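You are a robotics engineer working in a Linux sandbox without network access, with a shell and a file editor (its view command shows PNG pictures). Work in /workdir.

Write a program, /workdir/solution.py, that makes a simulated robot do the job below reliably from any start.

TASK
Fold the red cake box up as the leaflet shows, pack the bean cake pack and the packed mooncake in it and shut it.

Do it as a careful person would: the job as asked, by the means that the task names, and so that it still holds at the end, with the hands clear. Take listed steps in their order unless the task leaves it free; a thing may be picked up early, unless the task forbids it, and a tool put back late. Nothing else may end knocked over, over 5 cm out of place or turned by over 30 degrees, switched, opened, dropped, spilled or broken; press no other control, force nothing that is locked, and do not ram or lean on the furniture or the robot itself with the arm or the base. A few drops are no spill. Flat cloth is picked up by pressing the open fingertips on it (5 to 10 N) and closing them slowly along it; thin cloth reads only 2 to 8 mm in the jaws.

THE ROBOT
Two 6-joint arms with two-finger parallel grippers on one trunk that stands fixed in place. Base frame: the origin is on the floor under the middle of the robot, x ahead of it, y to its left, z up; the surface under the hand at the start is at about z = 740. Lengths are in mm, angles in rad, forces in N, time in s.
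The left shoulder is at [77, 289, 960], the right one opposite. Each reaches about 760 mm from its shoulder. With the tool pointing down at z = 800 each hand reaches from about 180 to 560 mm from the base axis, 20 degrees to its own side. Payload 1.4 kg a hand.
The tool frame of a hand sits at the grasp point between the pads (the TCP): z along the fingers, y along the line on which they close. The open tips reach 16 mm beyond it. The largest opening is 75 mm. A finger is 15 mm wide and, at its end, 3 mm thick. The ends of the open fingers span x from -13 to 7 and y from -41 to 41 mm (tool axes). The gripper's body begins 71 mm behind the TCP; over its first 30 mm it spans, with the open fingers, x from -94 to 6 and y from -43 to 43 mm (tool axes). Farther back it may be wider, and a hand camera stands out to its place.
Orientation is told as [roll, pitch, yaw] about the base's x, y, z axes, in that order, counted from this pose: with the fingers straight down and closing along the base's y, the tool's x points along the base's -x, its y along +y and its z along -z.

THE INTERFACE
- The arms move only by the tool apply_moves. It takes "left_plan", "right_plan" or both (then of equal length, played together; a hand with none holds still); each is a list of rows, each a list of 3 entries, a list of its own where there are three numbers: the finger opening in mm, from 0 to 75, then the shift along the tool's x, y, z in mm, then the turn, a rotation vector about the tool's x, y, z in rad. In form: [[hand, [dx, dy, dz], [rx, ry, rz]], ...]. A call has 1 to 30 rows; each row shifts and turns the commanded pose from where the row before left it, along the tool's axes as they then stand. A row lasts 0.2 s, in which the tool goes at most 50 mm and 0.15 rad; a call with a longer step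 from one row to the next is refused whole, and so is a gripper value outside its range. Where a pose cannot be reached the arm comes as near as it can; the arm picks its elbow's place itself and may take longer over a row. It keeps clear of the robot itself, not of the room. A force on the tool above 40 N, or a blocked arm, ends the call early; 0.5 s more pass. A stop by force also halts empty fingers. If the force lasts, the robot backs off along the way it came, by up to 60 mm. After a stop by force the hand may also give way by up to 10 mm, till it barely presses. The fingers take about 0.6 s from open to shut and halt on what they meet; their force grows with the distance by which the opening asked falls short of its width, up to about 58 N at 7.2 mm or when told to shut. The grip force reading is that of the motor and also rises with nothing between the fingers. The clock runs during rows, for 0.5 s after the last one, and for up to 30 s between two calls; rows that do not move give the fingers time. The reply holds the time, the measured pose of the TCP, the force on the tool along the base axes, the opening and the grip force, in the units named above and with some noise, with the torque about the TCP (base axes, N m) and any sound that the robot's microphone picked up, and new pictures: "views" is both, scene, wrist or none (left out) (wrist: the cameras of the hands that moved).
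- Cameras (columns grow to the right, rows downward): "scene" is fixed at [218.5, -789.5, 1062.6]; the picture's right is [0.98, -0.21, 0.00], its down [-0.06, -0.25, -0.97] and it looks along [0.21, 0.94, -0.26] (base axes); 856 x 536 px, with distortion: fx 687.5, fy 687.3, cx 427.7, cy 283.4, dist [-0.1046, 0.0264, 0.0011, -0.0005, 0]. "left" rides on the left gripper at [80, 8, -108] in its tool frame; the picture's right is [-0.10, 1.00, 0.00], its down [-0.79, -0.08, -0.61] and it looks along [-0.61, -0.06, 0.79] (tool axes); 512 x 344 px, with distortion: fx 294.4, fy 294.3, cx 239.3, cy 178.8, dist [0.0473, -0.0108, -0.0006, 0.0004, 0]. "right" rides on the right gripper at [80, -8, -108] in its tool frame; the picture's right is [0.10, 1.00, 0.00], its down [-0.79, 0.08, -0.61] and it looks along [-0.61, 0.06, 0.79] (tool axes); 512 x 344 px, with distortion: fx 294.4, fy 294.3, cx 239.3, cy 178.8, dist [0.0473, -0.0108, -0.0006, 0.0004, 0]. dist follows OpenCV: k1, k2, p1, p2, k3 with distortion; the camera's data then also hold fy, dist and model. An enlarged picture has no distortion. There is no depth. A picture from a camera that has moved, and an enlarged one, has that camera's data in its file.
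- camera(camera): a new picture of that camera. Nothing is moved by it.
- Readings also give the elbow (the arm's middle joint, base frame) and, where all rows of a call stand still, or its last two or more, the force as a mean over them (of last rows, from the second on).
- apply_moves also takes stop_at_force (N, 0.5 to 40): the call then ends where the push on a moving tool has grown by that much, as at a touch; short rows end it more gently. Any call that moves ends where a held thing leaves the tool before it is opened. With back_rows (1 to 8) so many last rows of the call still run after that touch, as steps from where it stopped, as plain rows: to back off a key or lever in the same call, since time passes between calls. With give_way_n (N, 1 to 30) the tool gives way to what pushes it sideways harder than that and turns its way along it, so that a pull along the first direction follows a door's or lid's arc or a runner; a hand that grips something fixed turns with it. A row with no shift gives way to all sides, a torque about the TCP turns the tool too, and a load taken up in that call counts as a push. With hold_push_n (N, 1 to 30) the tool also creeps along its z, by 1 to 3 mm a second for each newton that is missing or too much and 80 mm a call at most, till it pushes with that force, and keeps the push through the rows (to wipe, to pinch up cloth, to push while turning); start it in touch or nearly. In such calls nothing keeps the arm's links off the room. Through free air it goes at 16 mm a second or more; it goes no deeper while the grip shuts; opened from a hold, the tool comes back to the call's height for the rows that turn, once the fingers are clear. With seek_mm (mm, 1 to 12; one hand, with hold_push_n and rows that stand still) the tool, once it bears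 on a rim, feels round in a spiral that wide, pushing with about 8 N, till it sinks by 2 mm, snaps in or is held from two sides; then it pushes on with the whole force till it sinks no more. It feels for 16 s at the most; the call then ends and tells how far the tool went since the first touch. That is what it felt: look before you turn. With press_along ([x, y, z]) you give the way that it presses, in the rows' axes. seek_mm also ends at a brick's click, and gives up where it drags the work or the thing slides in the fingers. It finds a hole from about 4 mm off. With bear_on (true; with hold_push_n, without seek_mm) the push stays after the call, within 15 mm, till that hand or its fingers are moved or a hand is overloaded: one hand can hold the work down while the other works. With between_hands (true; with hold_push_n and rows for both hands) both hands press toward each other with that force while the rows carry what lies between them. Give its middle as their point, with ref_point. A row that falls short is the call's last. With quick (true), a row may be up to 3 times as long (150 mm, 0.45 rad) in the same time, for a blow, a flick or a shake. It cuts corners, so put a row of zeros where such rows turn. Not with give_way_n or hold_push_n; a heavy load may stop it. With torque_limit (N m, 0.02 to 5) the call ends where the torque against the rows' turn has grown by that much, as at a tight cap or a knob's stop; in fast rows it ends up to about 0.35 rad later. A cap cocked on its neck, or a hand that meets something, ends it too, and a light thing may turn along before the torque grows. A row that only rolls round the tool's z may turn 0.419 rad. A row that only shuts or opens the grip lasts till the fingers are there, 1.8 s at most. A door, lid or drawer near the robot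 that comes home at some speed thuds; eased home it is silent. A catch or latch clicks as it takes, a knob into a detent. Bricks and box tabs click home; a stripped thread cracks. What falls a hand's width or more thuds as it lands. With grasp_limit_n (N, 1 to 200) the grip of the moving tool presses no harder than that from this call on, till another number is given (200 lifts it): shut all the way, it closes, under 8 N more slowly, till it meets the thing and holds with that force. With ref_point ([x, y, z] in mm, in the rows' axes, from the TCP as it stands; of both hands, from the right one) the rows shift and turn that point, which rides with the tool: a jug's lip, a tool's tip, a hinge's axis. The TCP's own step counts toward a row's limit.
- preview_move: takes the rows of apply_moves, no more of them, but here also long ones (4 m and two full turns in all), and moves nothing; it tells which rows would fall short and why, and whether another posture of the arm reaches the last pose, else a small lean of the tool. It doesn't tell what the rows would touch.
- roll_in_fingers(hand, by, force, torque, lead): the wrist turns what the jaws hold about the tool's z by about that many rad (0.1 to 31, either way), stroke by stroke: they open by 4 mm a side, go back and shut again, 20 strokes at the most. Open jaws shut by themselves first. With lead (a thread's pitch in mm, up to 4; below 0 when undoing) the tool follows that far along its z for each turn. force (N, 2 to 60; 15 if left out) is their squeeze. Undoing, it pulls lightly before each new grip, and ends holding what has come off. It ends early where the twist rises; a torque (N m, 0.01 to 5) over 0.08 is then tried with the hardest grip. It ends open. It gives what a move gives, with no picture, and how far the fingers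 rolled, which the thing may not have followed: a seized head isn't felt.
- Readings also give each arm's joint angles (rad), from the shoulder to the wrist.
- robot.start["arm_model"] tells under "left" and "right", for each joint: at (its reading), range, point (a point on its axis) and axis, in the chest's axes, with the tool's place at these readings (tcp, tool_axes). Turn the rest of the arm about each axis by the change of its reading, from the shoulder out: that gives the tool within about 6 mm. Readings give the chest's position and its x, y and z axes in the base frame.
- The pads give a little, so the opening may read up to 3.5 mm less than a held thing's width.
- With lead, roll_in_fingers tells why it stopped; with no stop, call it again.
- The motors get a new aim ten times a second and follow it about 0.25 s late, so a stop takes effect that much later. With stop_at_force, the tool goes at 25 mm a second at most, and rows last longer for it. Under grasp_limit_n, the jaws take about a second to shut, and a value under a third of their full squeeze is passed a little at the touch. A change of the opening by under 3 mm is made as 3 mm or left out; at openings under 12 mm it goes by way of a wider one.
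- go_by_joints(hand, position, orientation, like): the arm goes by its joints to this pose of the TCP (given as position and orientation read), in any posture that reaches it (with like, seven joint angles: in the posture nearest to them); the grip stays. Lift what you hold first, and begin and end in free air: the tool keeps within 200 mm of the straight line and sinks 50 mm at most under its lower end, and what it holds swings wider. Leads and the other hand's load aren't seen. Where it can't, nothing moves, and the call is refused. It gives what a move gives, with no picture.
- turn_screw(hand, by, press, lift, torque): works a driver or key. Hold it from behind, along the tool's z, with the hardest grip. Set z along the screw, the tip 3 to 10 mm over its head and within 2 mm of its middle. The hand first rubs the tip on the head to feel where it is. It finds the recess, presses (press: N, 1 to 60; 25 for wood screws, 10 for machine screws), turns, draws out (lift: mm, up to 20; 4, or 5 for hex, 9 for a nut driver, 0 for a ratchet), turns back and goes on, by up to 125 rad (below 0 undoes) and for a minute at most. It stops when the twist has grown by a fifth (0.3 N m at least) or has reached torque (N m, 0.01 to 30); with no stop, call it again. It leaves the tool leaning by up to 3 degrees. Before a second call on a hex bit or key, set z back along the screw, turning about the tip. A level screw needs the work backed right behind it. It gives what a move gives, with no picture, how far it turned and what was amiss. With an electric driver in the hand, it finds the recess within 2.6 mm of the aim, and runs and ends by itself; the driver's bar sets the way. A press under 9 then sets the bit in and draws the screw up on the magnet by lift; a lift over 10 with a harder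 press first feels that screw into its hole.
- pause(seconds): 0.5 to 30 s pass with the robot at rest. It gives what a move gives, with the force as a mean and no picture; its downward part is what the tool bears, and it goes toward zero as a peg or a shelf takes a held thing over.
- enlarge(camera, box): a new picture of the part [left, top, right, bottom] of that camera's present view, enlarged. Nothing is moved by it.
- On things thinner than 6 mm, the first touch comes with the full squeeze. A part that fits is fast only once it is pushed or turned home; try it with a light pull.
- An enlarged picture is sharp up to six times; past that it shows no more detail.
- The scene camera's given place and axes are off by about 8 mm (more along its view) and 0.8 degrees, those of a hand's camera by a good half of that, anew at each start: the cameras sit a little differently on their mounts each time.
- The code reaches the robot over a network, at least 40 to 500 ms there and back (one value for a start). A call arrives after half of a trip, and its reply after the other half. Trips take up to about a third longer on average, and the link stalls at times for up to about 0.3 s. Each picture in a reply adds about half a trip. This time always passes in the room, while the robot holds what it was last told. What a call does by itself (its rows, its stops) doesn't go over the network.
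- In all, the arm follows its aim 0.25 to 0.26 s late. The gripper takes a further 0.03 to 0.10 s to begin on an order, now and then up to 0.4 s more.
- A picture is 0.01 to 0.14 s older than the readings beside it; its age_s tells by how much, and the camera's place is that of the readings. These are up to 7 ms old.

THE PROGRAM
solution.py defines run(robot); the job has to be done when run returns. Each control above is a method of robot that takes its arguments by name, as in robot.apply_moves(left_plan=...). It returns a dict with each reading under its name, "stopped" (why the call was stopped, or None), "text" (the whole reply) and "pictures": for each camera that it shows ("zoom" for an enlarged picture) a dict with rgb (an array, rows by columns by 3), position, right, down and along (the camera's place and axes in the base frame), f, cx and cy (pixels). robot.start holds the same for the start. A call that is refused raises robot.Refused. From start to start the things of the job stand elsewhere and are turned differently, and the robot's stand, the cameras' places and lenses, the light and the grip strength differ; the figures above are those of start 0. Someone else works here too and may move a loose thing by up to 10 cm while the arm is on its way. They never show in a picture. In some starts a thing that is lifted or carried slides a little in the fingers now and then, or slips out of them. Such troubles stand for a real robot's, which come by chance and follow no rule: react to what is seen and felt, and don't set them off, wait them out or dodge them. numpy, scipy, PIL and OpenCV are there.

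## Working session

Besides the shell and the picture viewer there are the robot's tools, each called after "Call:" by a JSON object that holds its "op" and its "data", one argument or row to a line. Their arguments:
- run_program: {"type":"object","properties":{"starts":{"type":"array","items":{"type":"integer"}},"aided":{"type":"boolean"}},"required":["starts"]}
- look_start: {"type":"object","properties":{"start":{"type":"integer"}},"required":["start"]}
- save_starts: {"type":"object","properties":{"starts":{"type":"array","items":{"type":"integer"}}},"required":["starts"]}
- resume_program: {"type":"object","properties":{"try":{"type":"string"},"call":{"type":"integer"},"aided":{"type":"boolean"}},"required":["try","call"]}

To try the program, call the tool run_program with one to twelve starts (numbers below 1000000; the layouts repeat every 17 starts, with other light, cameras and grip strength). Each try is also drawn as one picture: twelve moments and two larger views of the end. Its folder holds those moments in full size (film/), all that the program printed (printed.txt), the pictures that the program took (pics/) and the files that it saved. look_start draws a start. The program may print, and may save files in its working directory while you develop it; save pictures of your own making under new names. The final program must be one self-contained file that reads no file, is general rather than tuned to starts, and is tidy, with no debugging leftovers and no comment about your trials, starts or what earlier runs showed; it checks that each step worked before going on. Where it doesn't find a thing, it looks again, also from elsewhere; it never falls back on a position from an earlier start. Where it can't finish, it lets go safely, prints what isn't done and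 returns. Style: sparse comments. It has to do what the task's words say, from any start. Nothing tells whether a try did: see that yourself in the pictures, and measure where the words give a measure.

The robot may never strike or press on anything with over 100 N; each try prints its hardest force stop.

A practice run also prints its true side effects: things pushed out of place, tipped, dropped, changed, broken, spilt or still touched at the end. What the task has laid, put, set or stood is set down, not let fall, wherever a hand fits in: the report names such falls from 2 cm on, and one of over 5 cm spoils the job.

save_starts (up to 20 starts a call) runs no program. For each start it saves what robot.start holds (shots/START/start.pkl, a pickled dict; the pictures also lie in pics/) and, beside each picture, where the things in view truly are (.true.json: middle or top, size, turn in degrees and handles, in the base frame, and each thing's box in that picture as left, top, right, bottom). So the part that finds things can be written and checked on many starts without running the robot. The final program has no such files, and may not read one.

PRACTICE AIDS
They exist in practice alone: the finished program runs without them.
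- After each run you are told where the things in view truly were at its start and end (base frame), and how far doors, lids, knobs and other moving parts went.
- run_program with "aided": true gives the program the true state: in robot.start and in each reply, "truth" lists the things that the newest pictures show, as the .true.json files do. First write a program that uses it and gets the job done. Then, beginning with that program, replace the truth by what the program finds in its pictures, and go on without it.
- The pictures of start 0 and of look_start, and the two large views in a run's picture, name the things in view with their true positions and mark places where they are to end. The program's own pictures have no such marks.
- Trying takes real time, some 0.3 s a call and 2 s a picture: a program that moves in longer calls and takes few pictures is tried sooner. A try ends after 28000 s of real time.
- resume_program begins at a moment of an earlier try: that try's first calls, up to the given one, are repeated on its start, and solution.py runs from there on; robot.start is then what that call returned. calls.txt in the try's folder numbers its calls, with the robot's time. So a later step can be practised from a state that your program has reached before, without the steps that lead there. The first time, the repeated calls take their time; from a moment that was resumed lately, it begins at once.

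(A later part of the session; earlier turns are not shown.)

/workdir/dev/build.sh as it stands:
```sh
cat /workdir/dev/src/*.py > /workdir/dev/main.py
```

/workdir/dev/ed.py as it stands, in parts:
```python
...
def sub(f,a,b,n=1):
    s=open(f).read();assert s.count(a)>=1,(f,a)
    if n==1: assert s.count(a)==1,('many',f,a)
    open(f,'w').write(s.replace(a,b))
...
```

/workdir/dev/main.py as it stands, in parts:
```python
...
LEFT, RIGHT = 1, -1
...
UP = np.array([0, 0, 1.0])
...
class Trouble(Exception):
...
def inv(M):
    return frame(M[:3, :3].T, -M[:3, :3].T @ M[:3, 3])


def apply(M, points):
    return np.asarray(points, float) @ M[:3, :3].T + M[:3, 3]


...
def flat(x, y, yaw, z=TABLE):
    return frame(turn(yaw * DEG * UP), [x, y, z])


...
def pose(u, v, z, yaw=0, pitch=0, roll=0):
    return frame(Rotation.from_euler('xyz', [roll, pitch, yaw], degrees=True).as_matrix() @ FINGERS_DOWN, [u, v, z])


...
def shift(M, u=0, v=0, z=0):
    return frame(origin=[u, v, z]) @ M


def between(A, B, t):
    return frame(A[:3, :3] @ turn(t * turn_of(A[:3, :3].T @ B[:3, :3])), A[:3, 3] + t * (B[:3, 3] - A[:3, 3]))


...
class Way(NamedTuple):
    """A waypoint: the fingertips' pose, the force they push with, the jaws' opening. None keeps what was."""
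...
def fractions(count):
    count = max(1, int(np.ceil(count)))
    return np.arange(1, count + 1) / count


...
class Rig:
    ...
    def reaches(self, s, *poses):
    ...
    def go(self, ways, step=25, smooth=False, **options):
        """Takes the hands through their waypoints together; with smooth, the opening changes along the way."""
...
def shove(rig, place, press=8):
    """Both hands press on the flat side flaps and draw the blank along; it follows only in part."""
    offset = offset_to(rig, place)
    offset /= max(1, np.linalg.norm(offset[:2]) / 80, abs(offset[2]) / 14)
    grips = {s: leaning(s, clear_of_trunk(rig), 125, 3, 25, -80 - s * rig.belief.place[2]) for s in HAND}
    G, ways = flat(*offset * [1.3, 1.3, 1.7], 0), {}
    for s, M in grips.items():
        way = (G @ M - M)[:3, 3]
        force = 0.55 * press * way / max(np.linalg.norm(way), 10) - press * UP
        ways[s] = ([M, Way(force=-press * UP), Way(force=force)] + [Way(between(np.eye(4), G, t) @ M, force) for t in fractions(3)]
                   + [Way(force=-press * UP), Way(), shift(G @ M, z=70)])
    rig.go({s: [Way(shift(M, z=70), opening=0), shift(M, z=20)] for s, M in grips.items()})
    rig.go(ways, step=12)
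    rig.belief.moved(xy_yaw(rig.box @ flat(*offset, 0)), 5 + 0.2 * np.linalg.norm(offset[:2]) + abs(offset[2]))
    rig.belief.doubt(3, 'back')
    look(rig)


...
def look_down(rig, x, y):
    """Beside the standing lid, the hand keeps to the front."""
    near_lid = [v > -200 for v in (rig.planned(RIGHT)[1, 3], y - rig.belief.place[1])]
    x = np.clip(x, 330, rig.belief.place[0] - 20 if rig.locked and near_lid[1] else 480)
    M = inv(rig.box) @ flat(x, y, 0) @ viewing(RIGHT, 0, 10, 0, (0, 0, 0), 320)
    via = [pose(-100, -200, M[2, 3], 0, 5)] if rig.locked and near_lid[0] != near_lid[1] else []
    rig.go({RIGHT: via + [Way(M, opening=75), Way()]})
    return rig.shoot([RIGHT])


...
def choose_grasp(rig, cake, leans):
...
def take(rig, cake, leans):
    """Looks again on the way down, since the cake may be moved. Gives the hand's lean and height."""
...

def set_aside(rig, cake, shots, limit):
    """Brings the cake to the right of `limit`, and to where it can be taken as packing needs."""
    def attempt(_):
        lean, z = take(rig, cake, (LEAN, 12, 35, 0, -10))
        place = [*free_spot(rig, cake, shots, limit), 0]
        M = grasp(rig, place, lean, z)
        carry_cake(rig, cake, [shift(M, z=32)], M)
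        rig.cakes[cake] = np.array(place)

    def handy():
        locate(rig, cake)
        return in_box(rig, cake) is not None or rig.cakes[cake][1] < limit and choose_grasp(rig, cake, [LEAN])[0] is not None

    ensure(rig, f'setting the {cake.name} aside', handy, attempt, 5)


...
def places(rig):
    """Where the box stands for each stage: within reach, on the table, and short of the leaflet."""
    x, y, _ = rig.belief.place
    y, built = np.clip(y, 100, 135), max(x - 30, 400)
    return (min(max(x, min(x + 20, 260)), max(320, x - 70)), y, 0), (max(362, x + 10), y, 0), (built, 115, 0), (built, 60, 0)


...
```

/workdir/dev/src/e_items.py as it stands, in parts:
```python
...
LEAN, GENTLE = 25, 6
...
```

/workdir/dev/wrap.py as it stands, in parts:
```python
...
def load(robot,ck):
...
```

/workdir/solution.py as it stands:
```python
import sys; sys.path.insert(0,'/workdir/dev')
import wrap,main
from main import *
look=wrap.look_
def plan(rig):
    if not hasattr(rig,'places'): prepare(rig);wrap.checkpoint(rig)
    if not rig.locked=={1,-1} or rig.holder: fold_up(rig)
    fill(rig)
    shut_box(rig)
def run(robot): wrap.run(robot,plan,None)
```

```bash
cd /workdir && cat dev/wrap.py dev/mock2.py dev/mock_items.py dev/mk.py dev/ed.py dev/lg.sh
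```

```text
"""dev wrapper: counts calls, logs estimate vs truth, saves shots and checkpoints"""
import sys,os,pickle,glob,traceback,time,copy
import main
from main import *
np.set_printoptions(precision=1,suppress=True,linewidth=200)
TR={'front wall':'front','back wall':'back','lid':'lid','tuck flap':'tuck'}
for w in('left','right'): TR.update({w+' front ear':w+' front ear',w+' back ear':w+' back ear',w+' lid wing':w+' wing',w+' outer wall':w+' outer',w+' wall top':w+' top',w+' inner wall':w+' inner'})
def short(n): return n if ' ' not in n else n[0]+(''.join(x[0] for x in n.split()[1:]) if 'ear' in n else n.split()[1][:3])
class G: n=0;truth={};log=None;k=0;rig=None;t=0;mock=False;watch=();views='scene'
def where(n=3): return '>'.join([f.name for f in traceback.extract_stack() if f.filename.endswith('main.py') and f.name not in('<lambda>','ensure','held','go','work','send','fold_box','run','build_side','attempt','shut_box')][-n:])
def log(*a):
    print(G.n,*a,file=G.log,flush=True)
class Proxy:
    def __init__(s,r): s.r=r;s.start=r.start;s.Refused=r.Refused
    def __getattr__(s,k):
        def f(**kw):
            w=k=='apply_moves' and not G.mock and any(x in where(9) for x in G.watch) and 'look' not in where() and 'hold_box' not in where() and 'let_go' not in where()
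            if w: kw['views']=G.views
            r=getattr(s.r,k)(**kw);G.n+=1;G.t=r.get('time',G.t)
            if k=='apply_moves':
                G.truth={}
                if r.get('heard') or r['stopped'] or any('out of reach' in x for x in r): log('   !!',where(),r.get('heard'),r['stopped'],[f'{a} {b}' for a,b in r.items() if 'out of reach' in a])
            G.truth.update({t['name']:t for t in r.get('truth',[])})
            if w: log('   w',where(),*[f'{short(n)}:{a:.0f}' for n,a in true_angles(G.truth).items() if abs(a-90)>3 and abs(a)>2.5 or n in('lid','tuck') or 'wing' in n],*[f"{n[:4]}{np.round(t['centre']).astype(int).tolist()}y{t['yaw']:.0f}t{t['tilt']:.0f}" for n,t in G.truth.items() if n in('red cake box','bean cake pack','packed mooncake')])
            return r
        return f
def true_angles(T): return {TR[n[13:]]:t['now'] for n,t in T.items() if 'now' in t and n[13:] in TR}
def report(b,T):
    t=T.get('red cake box');A=true_angles(T);o=f'{b.place.round()}'
    if t:
        o+=f" d{(b.place-[*t['centre'][:2],(t['yaw']+270)%360-180]).round()}"+(f" tilt{t['tilt']}" if t['tilt'] else '')
    if abs(b.x[TILT])>1.5: o+=f' T{b.x[TILT]:.0f}'
    o=o.replace('.','')
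    for n in CREASES:
        e=b[n];a=A.get(n)
        if abs(e)>2.5 or (a and abs(a)>2.5): o+=f' {short(n)}:{e:.0f}'+(f'~{b.sd(n):.0f}' if b.sd(n)>2 else '')+('?' if a is None else f'({a:.0f})' if abs(a-e)>2.5 else '')
    return o
_see=Belief.see
def see(b,shots,*a,**k):
    pre=b.x.copy(),b.P.astype(np.float64).copy(),dict(b.last_q);t=time.time();ok=_see(b,shots,*a,**k);G.k+=1
    S=[]
    for s in shots: c=copy.copy(s);c.rgb=cv2.imencode('.png',s.rgb.round().clip(0,255).astype(np.uint8))[1];S.append(c)
    pickle.dump(dict(fixed=set(b.fixed),pre=pre,post=b.x,shots=S,a=a,k=k,truth=G.truth,where=where(),ok=ok,n=G.n),open(f'see_{G.n:04d}_{G.k:03d}.pkl','wb'))
    h,d,_=np.sum(b.support(shots,b.x),1)
    log(where(),''.join(HAND[s.s][0] for s in shots),'' if ok else 'NO',f'{h:.0f}/{d:.0f}',report(b,G.truth),f'{time.time()-t:.0f}s');return ok
_see_cake=main.see_cake
def see_cake_(rig,cake,shots):
    ok=_see_cake(rig,cake,shots);t=G.truth.get(cake.name);p=rig.cakes.get(cake)
    if G.mock: return ok
    L=[f'{sc:.2f}' for s in shots for sc,_ in cake.sightings(s,rig.belief.camera(s)[0]) if sc>.4]
    log(where(),cake.name[:4],L,'NO' if not ok else f'{p.round()} box{offset_to(rig,p).round()}',f"d{(p[:2]-t['centre'][:2]).round()} {(p[2]-t['yaw']+cake.period/2)%cake.period-cake.period/2:.0f}" if t and ok else t and t['centre'],f"tilt{t['tilt']} z{t['centre'][2]}" if t and (t['tilt'] or t['centre'][2]>756) else '')
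    S=[]
    for s in shots: c=copy.copy(s);c.rgb=cv2.imencode('.png',s.rgb.round().clip(0,255).astype(np.uint8))[1];S.append((c,rig.belief.camera(s)[0]))
    pickle.dump(dict(shots=S,cake=cake.name,truth=t),open(f'cake_{G.n:04d}_{cake.name[0]}.pkl','wb'));return ok
_look=main.look
def look_(rig,*c,**k):
    r=_look(rig,*c,**k);checkpoint(rig);return r
def checkpoint(rig):
    if G.mock: return
    d={k:v for k,v in rig.__dict__.items() if k!='robot'};d['reply']={k:v for k,v in rig.reply.items() if k not in('pictures',)}
    d['cakes']={c.name:p for c,p in rig.cakes.items()}
    if 'table' in d:
        if not os.path.exists('table.pkl'): pickle.dump(rig.table,open('table.pkl','wb'))
        d['table']=int(os.path.basename(os.getcwd())[:3])
    pickle.dump(d,open(f'ck_{G.n:04d}.pkl','wb'))
_go=Rig.go
def go(rig,ways,*a,**k):
    try: _go(rig,ways,*a,**k)
    finally:
        if not G.mock: print(G.n,where(),*[f'{HAND[s][0]}{rig.tip(s)[:3,3].round()} w{rig.planned(s)[:3,3].round()} F{-rig.box[:3,:3].T@rig.reply[HAND[s]+"_force"]} o{rig.gap(s)}' for s in ways],file=G.moves,flush=True)
def load(robot,ck):
    run,n=ck;f=glob.glob(f'/workdir/runs/{run:03d}*/ck_{n:04d}.pkl')[0]
    rig=Rig.__new__(Rig);rig.__dict__.update(pickle.load(open(f,'rb')));rig.robot=robot;G.n=n
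    if not hasattr(rig.belief,'fixed'): rig.belief.fixed=set()
    rig.cakes={c:rig.__dict__.get('cakes',{})[c.name] for c in (BEAN,MOONCAKE) if c.name in rig.__dict__.get('cakes',{})}
    if hasattr(rig,'table'): rig.table=pickle.load(open(glob.glob(f'/workdir/runs/{rig.table:03d}*/table.pkl')[0],'rb'))
    d=max(np.abs(np.subtract(rig.reply[h+'_position'],robot.start[h+'_position'])).max() for h in HAND.values() if h+'_position' in robot.start) if 'left_position' in robot.start and not G.mock else 0
    if d>3: print('replay differs',d)
    return rig
def run(robot,plan,ck=None):
    G.log=open('log.txt','w');G.moves=open('moves.txt','w');G.n=G.k=0;t=time.time()
    if not G.mock: Belief.see=see
    main.wrap_tell=(lambda *a:0) if G.mock else tell;main.look=look_;main.see_cake=see_cake_;Rig.go=go;robot=Proxy(robot)
    rig=G.rig=load(robot,ck) if ck else Rig(robot)
    if not G.mock: pickle.dump(rig.belief,open('belief0.pkl','wb'))
    try: plan(rig)
    except Trouble as e: print('TROUBLE',e,[f.name for f in traceback.extract_tb(e.__traceback__)][2:])
    print('calls',G.n,'t',G.t,'real',round(time.time()-t))
def tell(rig,t,*cams):
    for c in cams or ('scene',): rig.robot.camera(camera=c)
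    T=G.truth['red cake box'];A=true_angles(G.truth)
    log(t,T['centre'],T['yaw'],T['tilt'],*[f'{short(n)}:{a:.0f}' for n,a in A.items() if n in('lid','tuck') or 'wing' in n],*[f'{HAND[s][0]}{rig.tip(s)[:3,3].round()} w{rig.planned(s)[:3,3].round()} F{-rig.box[:3,:3].T@rig.reply[HAND[s]+"_force"]} o{rig.gap(s)}' for s in HAND if np.abs(rig.tip(s)[1,3])<150])
"""python3 dev/mock2.py START... : kinematic dry run of solution.py (new code)"""
import sys,os,pickle,json,glob,runpy,traceback; sys.path.insert(0,'/workdir/dev')
os.system('sh /workdir/dev/build.sh')
import kin,boxm,wrap,main
from main import *
src=open('/workdir/dev/mock.py').read();ns={'np':np};exec(src[src.index('def handpts'):src.index('WARN={}')],ns);handpts,parts=ns['handpts'],ns['parts']
OLD={n:wrap.short(n).replace('win','wing').replace('inn','in') for n in CREASES}
def where():
    F=[f for f in traceback.extract_stack() if f.filename.endswith('main.py') and f.name not in('<lambda>','ensure','held','go','work','send','advance','grip','press_on')]
    return ' '.join(f'{f.name}:{f.lineno}' for f in F[-2 if F[-1].name in('look','lift_edge','shove','let_go') else -1:])
def warn(k,v,big=False):
    k=(where(),k);WARN[k]=(max if big else min)(WARN.get(k,v),v)
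class Mock:
    class Refused(Exception): pass
    def __init__(s,n):
        s.start=pickle.load(open(f'/workdir/shots/{n}/start.pkl','rb'));s.K={h:kin.Kin(s.start,HAND[h]) for h in HAND};s.tr={};s.t=0
        for f in glob.glob(f'/workdir/shots/{n}/pics/*.true.json'): s.tr.update({t['name']:t for t in json.load(open(f))['things']})
    def apply_moves(s,left_plan=None,right_plan=None,**kw):
        rig=wrap.G.rig;L=dict(s.start,stopped=None,heard='click' if 'roll_side' in where() else None);s.t+=.5+.2*len(left_plan or right_plan);L['time']=s.t
        cmd=dict(rig.aim);q={h:rig.state[h][0] for h in HAND};op=dict(rig.opening)
        for i in range(len(left_plan or right_plan)):
            for h,p in ((1,left_plan),(-1,right_plan)):
                if p: cmd[h]=cmd[h]@frame(turn(p[i][2]),p[i][1]);op[h]=p[i][0];assert 0<=op[h]<=75
                P,r=handpts(op[h]);P=apply(cmd[h],P);d=(np.hypot(np.maximum(P[:,0]-166,0),np.maximum(P[:,2]-835,0))-r).min()
                if d<15 and p: warn(HAND[h][0]+' body',round(d))
                q[h]=s.K[h].ik(cmd[h],q[h],12 if i==0 else 4)[0]
            a,b=[parts(s.K[h],q[h],op[h]) for h in HAND]
            d,m,n=min((np.linalg.norm(a[m][0][:,None]-b[n][0],axis=2).min()-a[m][1]-b[n][1],m,n) for m in a for n in b)
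            if d<int(os.environ.get('D',30)): warn(m+'-'+n,round(d))
        for h,n in HAND.items():
            qq=rig.state[h][0];M=rig.belief.arms[h].tool(qq);j=np.zeros(7);j[JOINTS]=qq
            L.update({n+'_position':M[:3,3],n+'_orientation':kin.R2rpy(M[:3,:3]),n+'_joint angles':j,n+'_opening':max(op[h],getattr(rig,'mock_gap',2) if h==-1 else 2),n+'_force':np.zeros(3),n+'_wrist_torque':np.zeros(3)})
        return L
_adv=Rig.advance
def advance(rig,s,state,goal,force):
    r=_adv(rig,s,state,goal,force);M=rig.belief.arms[s].tool(r[0])@TIP;d=np.linalg.norm(turn_of(M[:3,:3].T@goal[:3,:3]))/DEG;e=np.linalg.norm(M[:3,3]-goal[:3,3])
    if d>int(os.environ.get('L',6)): warn(HAND[s][0]+' lean',round(d),1)
    if e>3: warn(HAND[s][0]+' miss',round(e),1)
    if os.environ.get('C') and not force.any():
        for (a,n),d in boxm.clear(m.K[s],r[0],rig.opening[s],rig.box,{OLD[c]:rig.belief[c] for c in CREASES}).items():
            if d<(0 if a in('tip','fing') else 6) and (n!='table' or a not in('tip','fing')): warn(f'{HAND[s][0]} {a}-{n}',round(d))
    return r
Rig.advance=advance;Rig.shoot=lambda r,hands=HAND:[];Belief.see_fingertips=lambda b,s:None;wrap.G.mock=True;main.ARM_MEAN[:]=0
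def see(b,shots,search=None,otherwise=None):
    b.P[78:,78:]=np.eye(len(CREASES));return True
Belief.see=see
def find(b,shots): t=m.tr['red cake box'];b.x[BOX[[0,1,5]]]=*t['centre'][:2],t['yaw']+90;return True
Belief.find_blank=find
_ex=Belief.expect
def expect(b,C):
    _ex(b,{n:({70:85,75:90,85:90}.get(v,v) if type(v)==int else v,sd) for n,(v,sd) in C.items()})
Belief.expect=expect
if os.path.exists('/workdir/dev/mock_items.py'): exec(open('/workdir/dev/mock_items.py').read())
os.makedirs('/tmp/mock',exist_ok=True);os.chdir('/tmp/mock')
for n in sys.argv[1:]:
    WARN={};m=Mock(int(n));print('== start',n,m.tr['red cake box']['centre'])
    try: runpy.run_path('/workdir/solution.py')['run'](m)
    except Exception as e: print('FAIL',[f'{f.name}:{f.lineno}' for f in traceback.extract_tb(e.__traceback__)[3:]],repr(e))
    W={}
    for (w,k),v in WARN.items(): W.setdefault(w,[]).append(f'{k} {v}')
    for w,L in W.items(): print('!!',w,'|',', '.join(L))
def preview(s,right_plan):
    rig=wrap.G.rig;M=rig.aim[-1]
    for o,d,r in right_plan:
        M=M@frame(turn(r),d);P,rr=handpts(75);P=apply(M,P)
        if (np.hypot(np.maximum(P[:,0]-166,0),np.maximum(P[:,2]-835,0))-rr).min()<8: return {'text':'would fall short: row 1'}
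    return {'text':''}
Mock.preview_move=preview
def mock_see(rig,cake,shots):
    t=m.tr[cake.name];rig.cakes.setdefault(cake,np.array([*t['centre'][:2],t['yaw']]));rig.mock_cake=cake
    if 'make_room' in str([f.name for f in traceback.extract_stack()]): rig.cakes[cake]=xy_yaw(rig.box@flat(4,44,0,0))
    return True
wrap._see_cake=mock_see
main.holds=lambda rig,cake:True
main.free_spot=lambda rig,cake,shots,limit:np.array([345 if cake is BEAN else 460,limit-25.])
"""python3 dev/mk.py [RUN CALL] ['plan body'] : writes a dev solution.py"""
import sys,os
os.system('sh /workdir/dev/build.sh');a=sys.argv[1:]
ck=(int(a[0]),int(a[1])) if a and a[0].isdigit() else None
body=a[-1] if a and not a[-1].isdigit() else open('/workdir/dev/plan.txt').read()
open('/workdir/solution.py','w').write("import sys; sys.path.insert(0,'/workdir/dev')\nimport wrap,main\nfrom main import *\nlook=wrap.look_\ndef plan(rig):\n"+''.join('    '+l+'\n' for l in body.strip('\n').split('\n'))+f"def run(robot): wrap.run(robot,plan,{ck})\n")
import re,os
os.chdir('/workdir')
A='dev/src/a_geom.py';B='dev/src/b_see.py';C='dev/src/c_move.py';D='dev/src/d_fold.py';I='dev/src/e_items.py';F='dev/src/f_shut.py';R='dev/src/g_run.py';W='dev/wrap.py'
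def sub(f,a,b,n=1):
    s=open(f).read();assert s.count(a)>=1,(f,a)
    if n==1: assert s.count(a)==1,('many',f,a)
    open(f,'w').write(s.replace(a,b))
def fn(f,name,new):
    """replace a top-level function or a method"""
    s=open(f).read();m=re.search(r'^( *)(def|class) '+name+r'\b',s,re.M);ind=m[1]
    e=re.search(r'\n\n+(?= {0,%d}\S)'%len(ind),s[m.start():]);end=m.start()+e.start() if e else len(s.rstrip('\n'))
    open(f,'w').write(s[:m.start()]+new.strip('\n')+s[end:])
# compact log of a run: sh dev/lg.sh RUN
cat /workdir/runs/$1*/log.txt | sed 's/ [lr][fb]e:\(89\|90\)[^ ]*//g; s/ [lr]\(out\|top\|inn\):\(87\|89\|90\|92\)[^ ]*//g; s/ \(front\|back\):\(89\|90\)?\? / /g;s/ \(front\|back\):\(89\|90\)?\? / /g' | cut -c1-${2:-200}
```

```bash
cd /workdir && cat > /tmp/e.py <<'E'
import sys; sys.path.insert(0,'/workdir/dev')
from ed import *
sub(D,"""        ways[s] = ([M, Way(force=-press * UP), Way(force=force)] + [Way(between(np.eye(4), G, t) @ M, force) for t in fractions(3)]
                   + [Way(force=-press * UP), Way(), shift(G @ M, z=70)])""",
"""        ways[s] = [M, Way(force=-press * UP), Way(force=force), Way(shift(M, *way), force), Way(force=-press * UP), Way(),
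                   shift(M, *way + 70 * UP)]""")
sub(R,"max(362, x + 10)","max(370, x + 10)")
sub(I,"""    rig.go({RIGHT: via + [Way(M, opening=75), Way()]})""","""    rig.go({RIGHT: via + [Way(M, opening=75), Way()], LEFT: inv(rig.box) @ flat(330, 300, 0) @ pose(0, 0, 220, -30)})""")
E
python3 /tmp/e.py; python3 dev/mk.py; python3 dev/mock2.py 5 8 14 15 1 2>&1 | grep -v lean | cut -c1-170 | head -90
```

```text
== start 5 [271.0, 136.0, 741.0]
calls 258 t 636.4999999999999 real 9
!! bend_wing:980 lift_edge:971 | fing-body 29, body-j5 27
!! raise_front:1060 | body-body 26
!! fold_ear:1151 | body-cam 28
!! roll_side:1213 | j5-j5 17
== start 8 [222.0, 234.0, 741.0]
calls 282 t 677.6999999999996 real 10
!! take:1414 | r body 4
!! bend_wing:980 lift_edge:971 | body-j5 27
!! raise_front:1060 | body-body 26
!! fold_ear:1151 | body-cam 28
!! roll_side:1213 | j5-j5 17
!! roll_side:1219 | body-j5 30
== start 14 [288.0, 208.0, 741.0]
calls 276 t 670.0999999999997 real 10
!! drag_blank:941 shove:934 | l body 15
!! bend_wing:980 lift_edge:971 | fing-body 27, body-j5 26
!! raise_front:1060 | body-body 26
!! fold_ear:1151 | body-cam 28
!! roll_side:1213 | j5-j5 17
== start 15 [321.0, 102.0, 741.0]
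setting the bean cake pack aside: the bean cake pack is out of reach
setting the bean cake pack aside: the bean cake pack is out of reach
setting the bean cake pack aside: the bean cake pack is out of reach
setting the bean cake pack aside: the bean cake pack is out of reach
setting the bean cake pack aside: the bean cake pack is out of reach
TROUBLE setting the bean cake pack aside ['prepare', 'set_aside', 'ensure']
calls 89 t 76.4 real 1
== start 1 [379.0, 122.0, 741.0]
calls 256 t 632.0999999999998 real 9
!! take:1414 | r body 8
!! take:1416 | r body 15
!! bend_wing:980 lift_edge:971 | fing-body 23
!! raise_front:1060 | body-body 26
!! fold_ear:1151 | body-cam 28
!! roll_side:1213 | j5-j5 17
```

```bash
cd /workdir && python3 - <<'E'
import json,glob
for n in range(17):
    tr={}
    for f in glob.glob(f'shots/{n}/pics/*.true.json'): tr.update({t['name']:t for t in json.load(open(f))['things']})
    print(n,[(k[:8],[round(x) for x in t['centre'][:2]],round(t['yaw'])) for k,t in tr.items() if 'centre' in t and 'now' not in t])
E
python3 dev/mk.py '
for x in (218,205,195,185):
  for yaw in (87,-93,65,110):
    o=[]
    for lean,roll in ((25,0),(0,0),(12,0),(35,0),(12,12),(12,-12),(12,20),(12,-20)):
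        M=inv(rig.box)@flat(x,-178,yaw)@pose(5,0,0,0,-lean,roll)
        st=rig.state[RIGHT];aims=[rig.aim[RIGHT]];ok=True
        try:
            for P in (shift(M,z=60),M):
                st=rig.advance(RIGHT,st,rig.box@P,np.zeros(3));aims.append(rig.belief.arms[RIGHT].tool(st[0]))
            e=steps_between(rig.true_tip(RIGHT,*st),rig.box@M,4,0.06)
            t=rig.robot.preview_move(right_plan=rows_through(aims,[75]*2))["text"]
            o.append(("ik%.0f"%e if e>1 else "")+("S" if "short: row" in t else "ok"))
        except Stopped: o.append("X")
    print(x,yaw,*o)
'
```

```text
0 [('red cake', [356, 134], -89), ('bean cak', [359, -225], 109), ('packed m', [267, -178], 124)]
1 [('red cake', [379, 122], -80), ('bean cak', [292, -196], 46), ('packed m', [425, -250], -151)]Traceback (most recent call last):
  File "<stdin>", line 5, in <module>
KeyError: 'yaw'
```

Call:
{"op": "run_program", "data": {
  "starts": [15]
}}

```text
start 15: the program ran to its end; ended at 32 s after 128 calls; force stops 0; side effects: none; picture: runs/089_start15/film.png
truly, at the start (base frame, mm): red cake box middle [321.0, 102.0, 741.0], turned -92.0 degrees; bean cake pack middle [218.0, -178.0, 750.0], turned -93.0 degrees; red cake box inside top [325.0, 102.0, 743.0], turned -92.0 degrees; packed mooncake middle [496.0, -256.0, 751.0], turned 56.0 degrees; red cake box front wall middle [226.0, 105.0, 741.0], turned to 0.0 degrees (shut 90.0, open 0.0); red cake box back wall middle [417.0, 99.0, 741.0], turned to -0.0 degrees (shut 90.0, open 0.0); red cake box right outer wall middle [317.0, -20.0, 741.0], turned to 0.0 degrees (shut 90.0, open 0.0); red cake box right back ear middle [412.0, -13.0, 741.0], turned to 0.0 degrees (shut 90.0, open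 0.0); red cake box right front ear middle [223.0, -7.0, 741.0], turned to -0.0 degrees (shut 90.0, open 0.0); red cake box right wall top middle [316.0, -57.0, 741.0], turned to 0.0 degrees (shut 90.0, open 0.0); red cake box left outer wall middle [325.0, 225.0, 741.0], turned to 0.0 degrees (shut 90.0, open 0.0); red cake box left back ear middle [419.0, 212.0, 741.0], turned to 0.0 degrees (shut 90.0, open 0.0); red cake box left front ear middle [230.0, 218.0, 741.0], turned to -0.0 degrees (shut 90.0, open 0.0); red cake box right inner wall middle [315.0, -94.0, 741.0], turned to 0.0 degrees (shut 90.0, open 0.0); red cake box left wall top middle [326.0, 262.0, 741.0], turned to 0.0 degrees (shut 90.0, open 0.0); red cake box lid middle [510.0, 97.0, 741.0], turned to -0.0 degrees (shut 90.0, open 0.0)
truly, at the end (base frame, mm): red cake box middle [321.0, 102.0, 741.0], turned -92.0 degrees; bean cake pack middle [218.0, -178.0, 750.0], turned -93.0 degrees; red cake box inside top [325.0, 102.0, 743.0], turned -92.0 degrees; packed mooncake middle [496.0, -256.0, 751.0], turned 56.0 degrees; red cake box front wall middle [226.0, 105.0, 741.0], turned to 0.0 degrees (shut 90.0, open 0.0); red cake box back wall middle [417.0, 99.0, 741.0], turned to -0.0 degrees (shut 90.0, open 0.0); red cake box right outer wall middle [317.0, -20.0, 741.0], turned to 0.0 degrees (shut 90.0, open 0.0); red cake box right front ear middle [223.0, -7.0, 741.0], turned to -0.0 degrees (shut 90.0, open 0.0); red cake box right back ear middle [412.0, -13.0, 741.0], turned to 0.0 degrees (shut 90.0, open 0.0); red cake box right wall top middle [316.0, -57.0, 741.0], turned to 0.0 degrees (shut 90.0, open 0.0); red cake box left outer wall middle [325.0, 225.0, 741.0], turned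 to 0.0 degrees (shut 90.0, open 0.0); red cake box left front ear middle [230.0, 218.0, 741.0], turned to -0.0 degrees (shut 90.0, open 0.0); red cake box left back ear middle [419.0, 212.0, 741.0], turned to 0.0 degrees (shut 90.0, open 0.0); red cake box right inner wall middle [315.0, -94.0, 741.0], turned to 0.0 degrees (shut 90.0, open 0.0); red cake box left wall top middle [326.0, 262.0, 741.0], turned to 0.0 degrees (shut 90.0, open 0.0); red cake box lid middle [510.0, 97.0, 741.0], turned to -0.0 degrees (shut 90.0, open 0.0)
truly, parts that move: red cake box front wall turns from 90 (shut) to 0 (open) degrees: 0 at the start, 0 to 0 on the way, 0 at the end; red cake box back wall turns from 90 (shut) to 0 (open) degrees: -0 at the start, -0 to -0 on the way, -0 at the end; red cake box right outer wall turns from 90 (shut) to 0 (open) degrees: 0 at the start, 0 to 0 on the way, 0 at the end; red cake box right back ear turns from 90 (shut) to 0 (open) degrees: 0 at the start, 0 to 0 on the way, 0 at the end; red cake box right front ear turns from 90 (shut) to 0 (open) degrees: -0 at the start, -0 to -0 on the way, -0 at the end; red cake box right wall top turns from 90 (shut) to 0 (open) degrees: 0 at the start, 0 to 0 on the way, 0 at the end; red cake box left outer wall turns from 90 (shut) to 0 (open) degrees: 0 at the start, 0 to 0 on the way, 0 at the end; red cake box left back ear turns from 90 (shut) to 0 (open) degrees: 0 at the start, 0 to 0 on the way, 0 at the end
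218 87 S S S S ok S ok S
218 -93 ik5S S ik3S ik7ok ik3S ik2ok ik4S ik1ok
218 65 S S S S ok S ok S
218 110 S S S S S S S S
205 87 S S S S S S ok S
205 -93 ik5S S ik3S ik7S ik4S ik2S ik4S ik2ok
205 65 S S S S S S ok S
205 110 S S S S S S S S
195 87 S S S S S S S S
195 -93 ik6S ik1S ik3S ik8S ik4S ik2S ik5S ik2S
195 65 S S S ik1S S S S S
195 110 S S S S S S S S
185 87 S S S S S S S S
185 -93 ik6S ik2S ik4S ik8S ik5S ik3S ik5S ik2S
185 65 S S S ik2S S S S S
185 110 S S S S S S S S
calls 128 t 0 real 38
```

```bash
cd /workdir && sed -n '/def handpts/,/WARN={}/p' dev/mock.py; ls shots/15/pics; python3 - <<'E'
import json,glob
for n in range(17):
    tr={}
    for f in glob.glob(f'shots/{n}/pics/*.true.json'): tr.update({t['name']:t for t in json.load(open(f))['things']})
    print(n,[(k[:8],[round(x) for x in t['centre'][:2]],round(t.get('yaw',0))) for k,t in tr.items() if k in ('red cake box','bean cake pack','packed mooncake')])
E
```

```text
def handpts(op):
    P=[((80,0,-108),25),((45,0,-95),10)]
    for y in (-1,1):
        for x in (0,-44,-88): P+=[((x,y*37,-77),7),((x,y*37,-96),7)]
        P+=[((0,y*(op/2+2),14),3),((0,y*(op/2+6),-25),8),((-40,y*(op/2+6),-25),8)]
    P+=[((-44,0,-130),32),((-44,0,-180),32)]
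    return np.array([p for p,r in P],float),np.array([r for p,r in P],float)
def parts(K,q,op):
    M,J,P=K.fk(q,True);A=J[3:].T
    tp=lambda L:np.array(L,float)@M[:3,:3].T+M[:3,3]
    seg=lambda a,b,n=6:a+np.linspace(0,1,n)[:,None]*(b-a)
    w=tp([[-44,0,-166]])[0]
    return dict(cam=(tp([[80,0,-108]]),25),stick=(tp([[55,0,-98],[30,0,-92]]),12),body=(tp([[x,y,z] for x in(0,-44,-88) for y in(-37,0,37) for z in(-77,-96)]),15),
      fing=(tp([[x,y*op/2,z] for x,z in((0,14),(0,-25),(-40,-25)) for y in(-1,1)]),10),j6=(seg(tp([[-44,0,-110]])[0],w,4),36),
      j5=(seg(w,w+A[4]*np.sign(A[4]@(w-P[0]))*60,4),45),j4=(seg(w,P[3],4),42),fore=(seg(P[3],P[2],12),46))
WARN={}
000_left.json
000_left.png
000_left.true.json
000_right.json
000_right.png
000_right.true.json
000_scene.json
000_scene.png
000_scene.true.json
0 [('red cake', [356, 134], -89), ('bean cak', [359, -225], 109), ('packed m', [267, -178], 124)]
1 [('red cake', [379, 122], -80), ('bean cak', [292, -196], 46), ('packed m', [425, -250], -151)]
2 [('red cake', [383, 148], -70), ('bean cak', [421, -172], -59), ('packed m', [596, -11], 10)]
3 [('red cake', [412, 86], -84), ('bean cak', [474, -263], -105), ('packed m', [382, -238], -31)]
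4 [('red cake', [336, 132], -71), ('bean cak', [290, -262], 28), ('packed m', [319, -171], 93)]
5 [('red cake', [271, 136], -88), ('bean cak', [502, -81], 90), ('packed m', [364, -229], 138)]
6 [('red cake', [318, 136], -94), ('bean cak', [357, -264], 72), ('packed m', [236, -146], -1)]
7 [('red cake', [407, 87], -89), ('bean cak', [609, -89], -141), ('packed m', [374, -236], -12)]
8 [('red cake', [222, 234], -84), ('bean cak', [267, -43], -3), ('packed m', [356, 37], 10)]
9 [('red cake', [311, 195], -92), ('bean cak', [317, -83], -63), ('packed m', [537, -97], 52)]
10 [('red cake', [391, 180], -104), ('bean cak', [476, -198], -91), ('packed m', [324, -206], 41)]
11 [('red cake', [298, -2], -90), ('bean cak', [460, -225], -129), ('packed m', [354, -341], 140)]
12 [('red cake', [325, 46], -87), ('bean cak', [509, -232], 88), ('packed m', [331, -347], 177)]
13 [('red cake', [431, 265], -81), ('bean cak', [468, -48], -32), ('packed m', [363, -38], -28)]
14 [('red cake', [288, 208], -67), ('bean cak', [301, -202], 52), ('packed m', [252, -75], 11)]
15 [('red cake', [321, 102], -92), ('bean cak', [218, -178], -93), ('packed m', [496, -256], 56)]
16 [('red cake', [313, 169], -83), ('bean cak', [511, -170], 4), ('packed m', [360, -186], -173)]
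```

View /workdir/runs/089_start15/film.png

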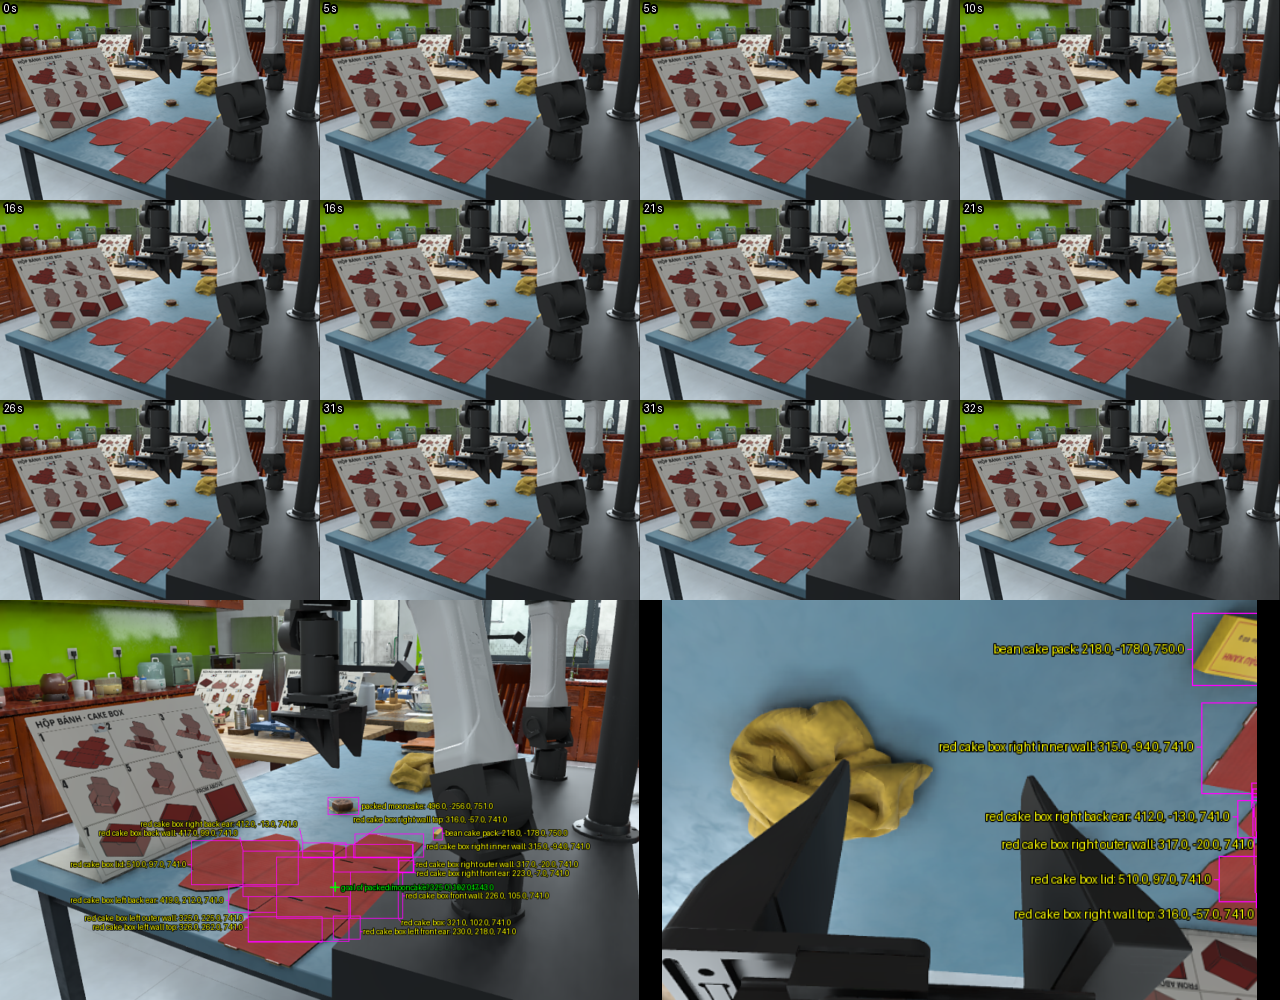

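```bash
cd /workdir && cat > /tmp/e.py <<'E'
import sys; sys.path.insert(0,'/workdir/dev')
from ed import *
sub(I,'''def set_aside(rig, cake, shots, limit):
    """Brings the cake to the right of `limit`, and to where it can be taken as packing needs."""
    def attempt(_):
        lean, z = take(rig, cake, (LEAN, 12, 35, 0, -10))
''','''def push_away(rig, cake):
    """Slides a cake that lies too near the trunk outward with both fingertips."""
    near, y = apply(flat(*rig.cakes[cake]), cake.solids[0])[:, 0].min(), rig.cakes[cake][1]
    for clear, pitch in ((24, 0), (24, 10), (14, 10), (14, 20)):
        first, last = (inv(rig.box) @ flat(x, y, 0) @ pose(0, 0, 7, 0, pitch) for x in (near - clear, near + 50))
        if near < 280 and rig.reaches(RIGHT, shift(first, z=60), first):
            rig.go({RIGHT: [Way(shift(first, z=60), opening=25), shift(first, z=25)]})
            rig.go({RIGHT: [first, last, shift(last, -8), shift(last, -8, 0, 70)]}, step=8)
            rig.cakes[cake][0] += 60
            return
    raise Trouble(f'the {cake.name} is out of reach')


def set_aside(rig, cake, shots, limit):
    """Brings the cake to the right of `limit`, and to where it can be taken as packing needs."""
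    def attempt(_):
        leans = (LEAN, 12, 35, 0, -10)
        if choose_grasp(rig, cake, leans)[0] is None:
            return push_away(rig, cake)
        lean, z = take(rig, cake, leans)
''')
E
python3 /tmp/e.py; python3 dev/mk.py 'wrap.G.watch=("push_away","carry_cake")
prepare(rig);wrap.checkpoint(rig)'
```

```text
(no output)
```

Call:
{"op": "run_program", "data": {
  "starts": [15,8],
  "aided": true
}}

```text
start 15: the program ran to its end; ended at 17 s after 11 calls; force stops 0; side effects: none; picture: runs/090_start15/film.png
truly, at the start (base frame, mm): red cake box middle [321.0, 102.0, 741.0], turned -92.0 degrees; bean cake pack middle [218.0, -178.0, 750.0], turned -93.0 degrees; red cake box inside top [325.0, 102.0, 743.0], turned -92.0 degrees; packed mooncake middle [496.0, -256.0, 751.0], turned 56.0 degrees; red cake box front wall middle [226.0, 105.0, 741.0], turned to 0.0 degrees (shut 90.0, open 0.0); red cake box back wall middle [417.0, 99.0, 741.0], turned to -0.0 degrees (shut 90.0, open 0.0); red cake box right outer wall middle [317.0, -20.0, 741.0], turned to 0.0 degrees (shut 90.0, open 0.0); red cake box right back ear middle [412.0, -13.0, 741.0], turned to 0.0 degrees (shut 90.0, open 0.0); red cake box right front ear middle [223.0, -7.0, 741.0], turned to -0.0 degrees (shut 90.0, open 0.0); red cake box right wall top middle [316.0, -57.0, 741.0], turned to 0.0 degrees (shut 90.0, open 0.0); red cake box left outer wall middle [325.0, 225.0, 741.0], turned to 0.0 degrees (shut 90.0, open 0.0); red cake box left back ear middle [419.0, 212.0, 741.0], turned to 0.0 degrees (shut 90.0, open 0.0); red cake box left front ear middle [230.0, 218.0, 741.0], turned to -0.0 degrees (shut 90.0, open 0.0); red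 cake box right inner wall middle [315.0, -94.0, 741.0], turned to 0.0 degrees (shut 90.0, open 0.0); red cake box left wall top middle [326.0, 262.0, 741.0], turned to 0.0 degrees (shut 90.0, open 0.0); red cake box lid middle [510.0, 97.0, 741.0], turned to -0.0 degrees (shut 90.0, open 0.0)
truly, at the end (base frame, mm): red cake box middle [321.0, 102.0, 741.0], turned -92.0 degrees; bean cake pack middle [218.0, -178.0, 750.0], turned -93.0 degrees; red cake box inside top [325.0, 102.0, 743.0], turned -92.0 degrees; packed mooncake middle [496.0, -256.0, 751.0], turned 56.0 degrees; red cake box right inner wall middle [315.0, -94.0, 741.0], turned to 0.0 degrees (shut 90.0, open 0.0); red cake box right wall top middle [316.0, -57.0, 741.0], turned to 0.0 degrees (shut 90.0, open 0.0); red cake box left inner wall middle [327.0, 299.0, 741.0], turned to 0.0 degrees (shut 90.0, open 0.0); red cake box left wall top middle [326.0, 262.0, 741.0], turned to 0.0 degrees (shut 90.0, open 0.0); red cake box right outer wall middle [317.0, -20.0, 741.0], turned to 0.0 degrees (shut 90.0, open 0.0); red cake box right front ear middle [223.0, -7.0, 741.0], turned to -0.0 degrees (shut 90.0, open 0.0); red cake box left outer wall middle [325.0, 225.0, 741.0], turned to 0.0 degrees (shut 90.0, open 0.0); red cake box left back ear middle [419.0, 212.0, 741.0], turned to 0.0 degrees (shut 90.0, open 0.0); red cake box left front ear middle [230.0, 218.0, 741.0], turned to -0.0 degrees (shut 90.0, open 0.0); red cake box right back ear middle [412.0, -13.0, 741.0], turned to 0.0 degrees (shut 90.0, open 0.0); red cake box left lid wing middle [514.0, 199.0, 741.0], turned to 0.0 degrees (shut 90.0, open 0.0); red cake box back wall middle [417.0, 99.0, 741.0], turned to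 -0.0 degrees (shut 90.0, open 0.0)
truly, parts that move: red cake box front wall turns from 90 (shut) to 0 (open) degrees: 0 at the start, 0 to 0 on the way, 0 at the end; red cake box back wall turns from 90 (shut) to 0 (open) degrees: -0 at the start, -0 to -0 on the way, -0 at the end; red cake box right outer wall turns from 90 (shut) to 0 (open) degrees: 0 at the start, 0 to 0 on the way, 0 at the end; red cake box right back ear turns from 90 (shut) to 0 (open) degrees: 0 at the start, 0 to 0 on the way, 0 at the end; red cake box right front ear turns from 90 (shut) to 0 (open) degrees: -0 at the start, -0 to -0 on the way, -0 at the end; red cake box right wall top turns from 90 (shut) to 0 (open) degrees: 0 at the start, 0 to 0 on the way, 0 at the end; red cake box left outer wall turns from 90 (shut) to 0 (open) degrees: 0 at the start, 0 to 0 on the way, 0 at the end; red cake box left back ear turns from 90 (shut) to 0 (open) degrees: 0 at the start, 0 to 0 on the way, 0 at the end
TROUBLE the bean cake pack is out of reach ['prepare', 'set_aside', 'ensure', 'attempt', 'push_away']
calls 11 t 16.3 real 19

start 8: the program ran to its end; ended at 150 s after 109 calls; force stops 0; side effects: none; picture: runs/090_start8/film.png
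truly, at the start (base frame, mm): red cake box middle [222.0, 234.0, 741.0], turned -84.0 degrees; bean cake pack middle [267.0, -43.0, 750.0], turned -3.0 degrees; red cake box inside top [226.0, 235.0, 743.0], turned -84.0 degrees; packed mooncake middle [356.0, 37.0, 751.0], turned 10.0 degrees; red cake box right inner wall middle [243.0, 39.0, 741.0], turned to 0.0 degrees (shut 90.0, open 0.0); red cake box right wall top middle [239.0, 75.0, 741.0], turned to 0.0 degrees (shut 90.0, open 0.0); red cake box left outer wall middle [209.0, 356.0, 741.0], turned to 0.0 degrees (shut 90.0, open 0.0); red cake box left wall top middle [205.0, 393.0, 741.0], turned to 0.0 degrees (shut 90.0, open 0.0); red cake box left back ear middle [304.0, 356.0, 741.0], turned to 0.0 degrees (shut 90.0, open 0.0); red cake box left inner wall middle [201.0, 430.0, 741.0], turned to 0.0 degrees (shut 90.0, open 0.0); red cake box right outer wall middle [235.0, 112.0, 741.0], turned to 0.0 degrees (shut 90.0, open 0.0); red cake box right back ear middle [327.0, 132.0, 741.0], turned to 0.0 degrees (shut 90.0, open 0.0); red cake box left front ear middle [116.0, 336.0, 741.0], turned to -0.0 degrees (shut 90.0, open 0.0); red cake box back wall middle [317.0, 244.0, 741.0], turned to -0.0 degrees (shut 90.0, open 0.0); red cake box left lid wing middle [400.0, 356.0, 741.0], turned to 0.0 degrees (shut 90.0, open 0.0); red cake box right lid wing middle [422.0, 152.0, 741.0], turned to 0.0 degrees (shut 90.0, open 0.0)
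truly, at the end (base frame, mm): red cake box middle [246.0, 141.0, 742.0], turned -90.0 degrees; bean cake pack middle [476.0, -252.0, 750.0], turned 0.0 degrees; red cake box inside top [250.0, 141.0, 743.0], turned -90.0 degrees; packed mooncake middle [509.0, -369.0, 751.0], turned 0.0 degrees; red cake box right inner wall middle [245.0, -55.0, 742.0], turned to 0.0 degrees (shut 90.0, open 0.0); red cake box right wall top middle [245.0, -19.0, 742.0], turned to 0.1 degrees (shut 90.0, open 0.0); red cake box left inner wall middle [246.0, 338.0, 742.0], turned to 0.0 degrees (shut 90.0, open 0.0); red cake box left wall top middle [246.0, 301.0, 742.0], turned to 0.2 degrees (shut 90.0, open 0.0); red cake box left front ear middle [152.0, 254.0, 742.0], turned to 0.0 degrees (shut 90.0, open 0.0); red cake box right outer wall middle [245.0, 19.0, 742.0], turned to 0.0 degrees (shut 90.0, open 0.0); red cake box left outer wall middle [246.0, 264.0, 741.0], turned to -0.0 degrees (shut 90.0, open 0.0); red cake box right back ear middle [339.0, 28.0, 742.0], turned to 0.0 degrees (shut 90.0, open 0.0); red cake box left back ear middle [340.0, 253.0, 742.0], turned to 0.0 degrees (shut 90.0, open 0.0); red cake box back wall middle [341.0, 141.0, 742.0], turned to 0.0 degrees (shut 90.0, open 0.0); red cake box right lid wing middle [435.0, 38.0, 742.0], turned to 0.0 degrees (shut 90.0, open 0.0); red cake box left lid wing middle [436.0, 243.0, 742.0], turned to 0.0 degrees (shut 90.0, open 0.0)
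truly, parts that move: red cake box right inner wall turns from 90 (shut) to 0 (open) degrees: 0 at the start, 0 to 0 on the way, 0 at the end; red cake box right wall top turns from 90 (shut) to 0 (open) degrees: 0 at the start, 0 to 0.1 on the way, 0.1 at the end; red cake box left outer wall turns from 90 (shut) to 0 (open) degrees: 0 at the start, 0 to 0 on the way, -0 at the end; red cake box left wall top turns from 90 (shut) to 0 (open) degrees: 0 at the start, 0 to 0.2 on the way, 0.2 at the end; red cake box left back ear turns from 90 (shut) to 0 (open) degrees: 0 at the start, 0 to 0 on the way, 0 at the end; red cake box left inner wall turns from 90 (shut) to 0 (open) degrees: 0 at the start, 0 to 0 on the way, 0 at the end; red cake box right outer wall turns from 90 (shut) to 0 (open) degrees: 0 at the start, 0 to 0 on the way, 0 at the end; red cake box right back ear turns from 90 (shut) to 0 (open) degrees: 0 at the start, 0 to 0 on the way, 0 at the end
calls 109 t 149.7 real 189
```

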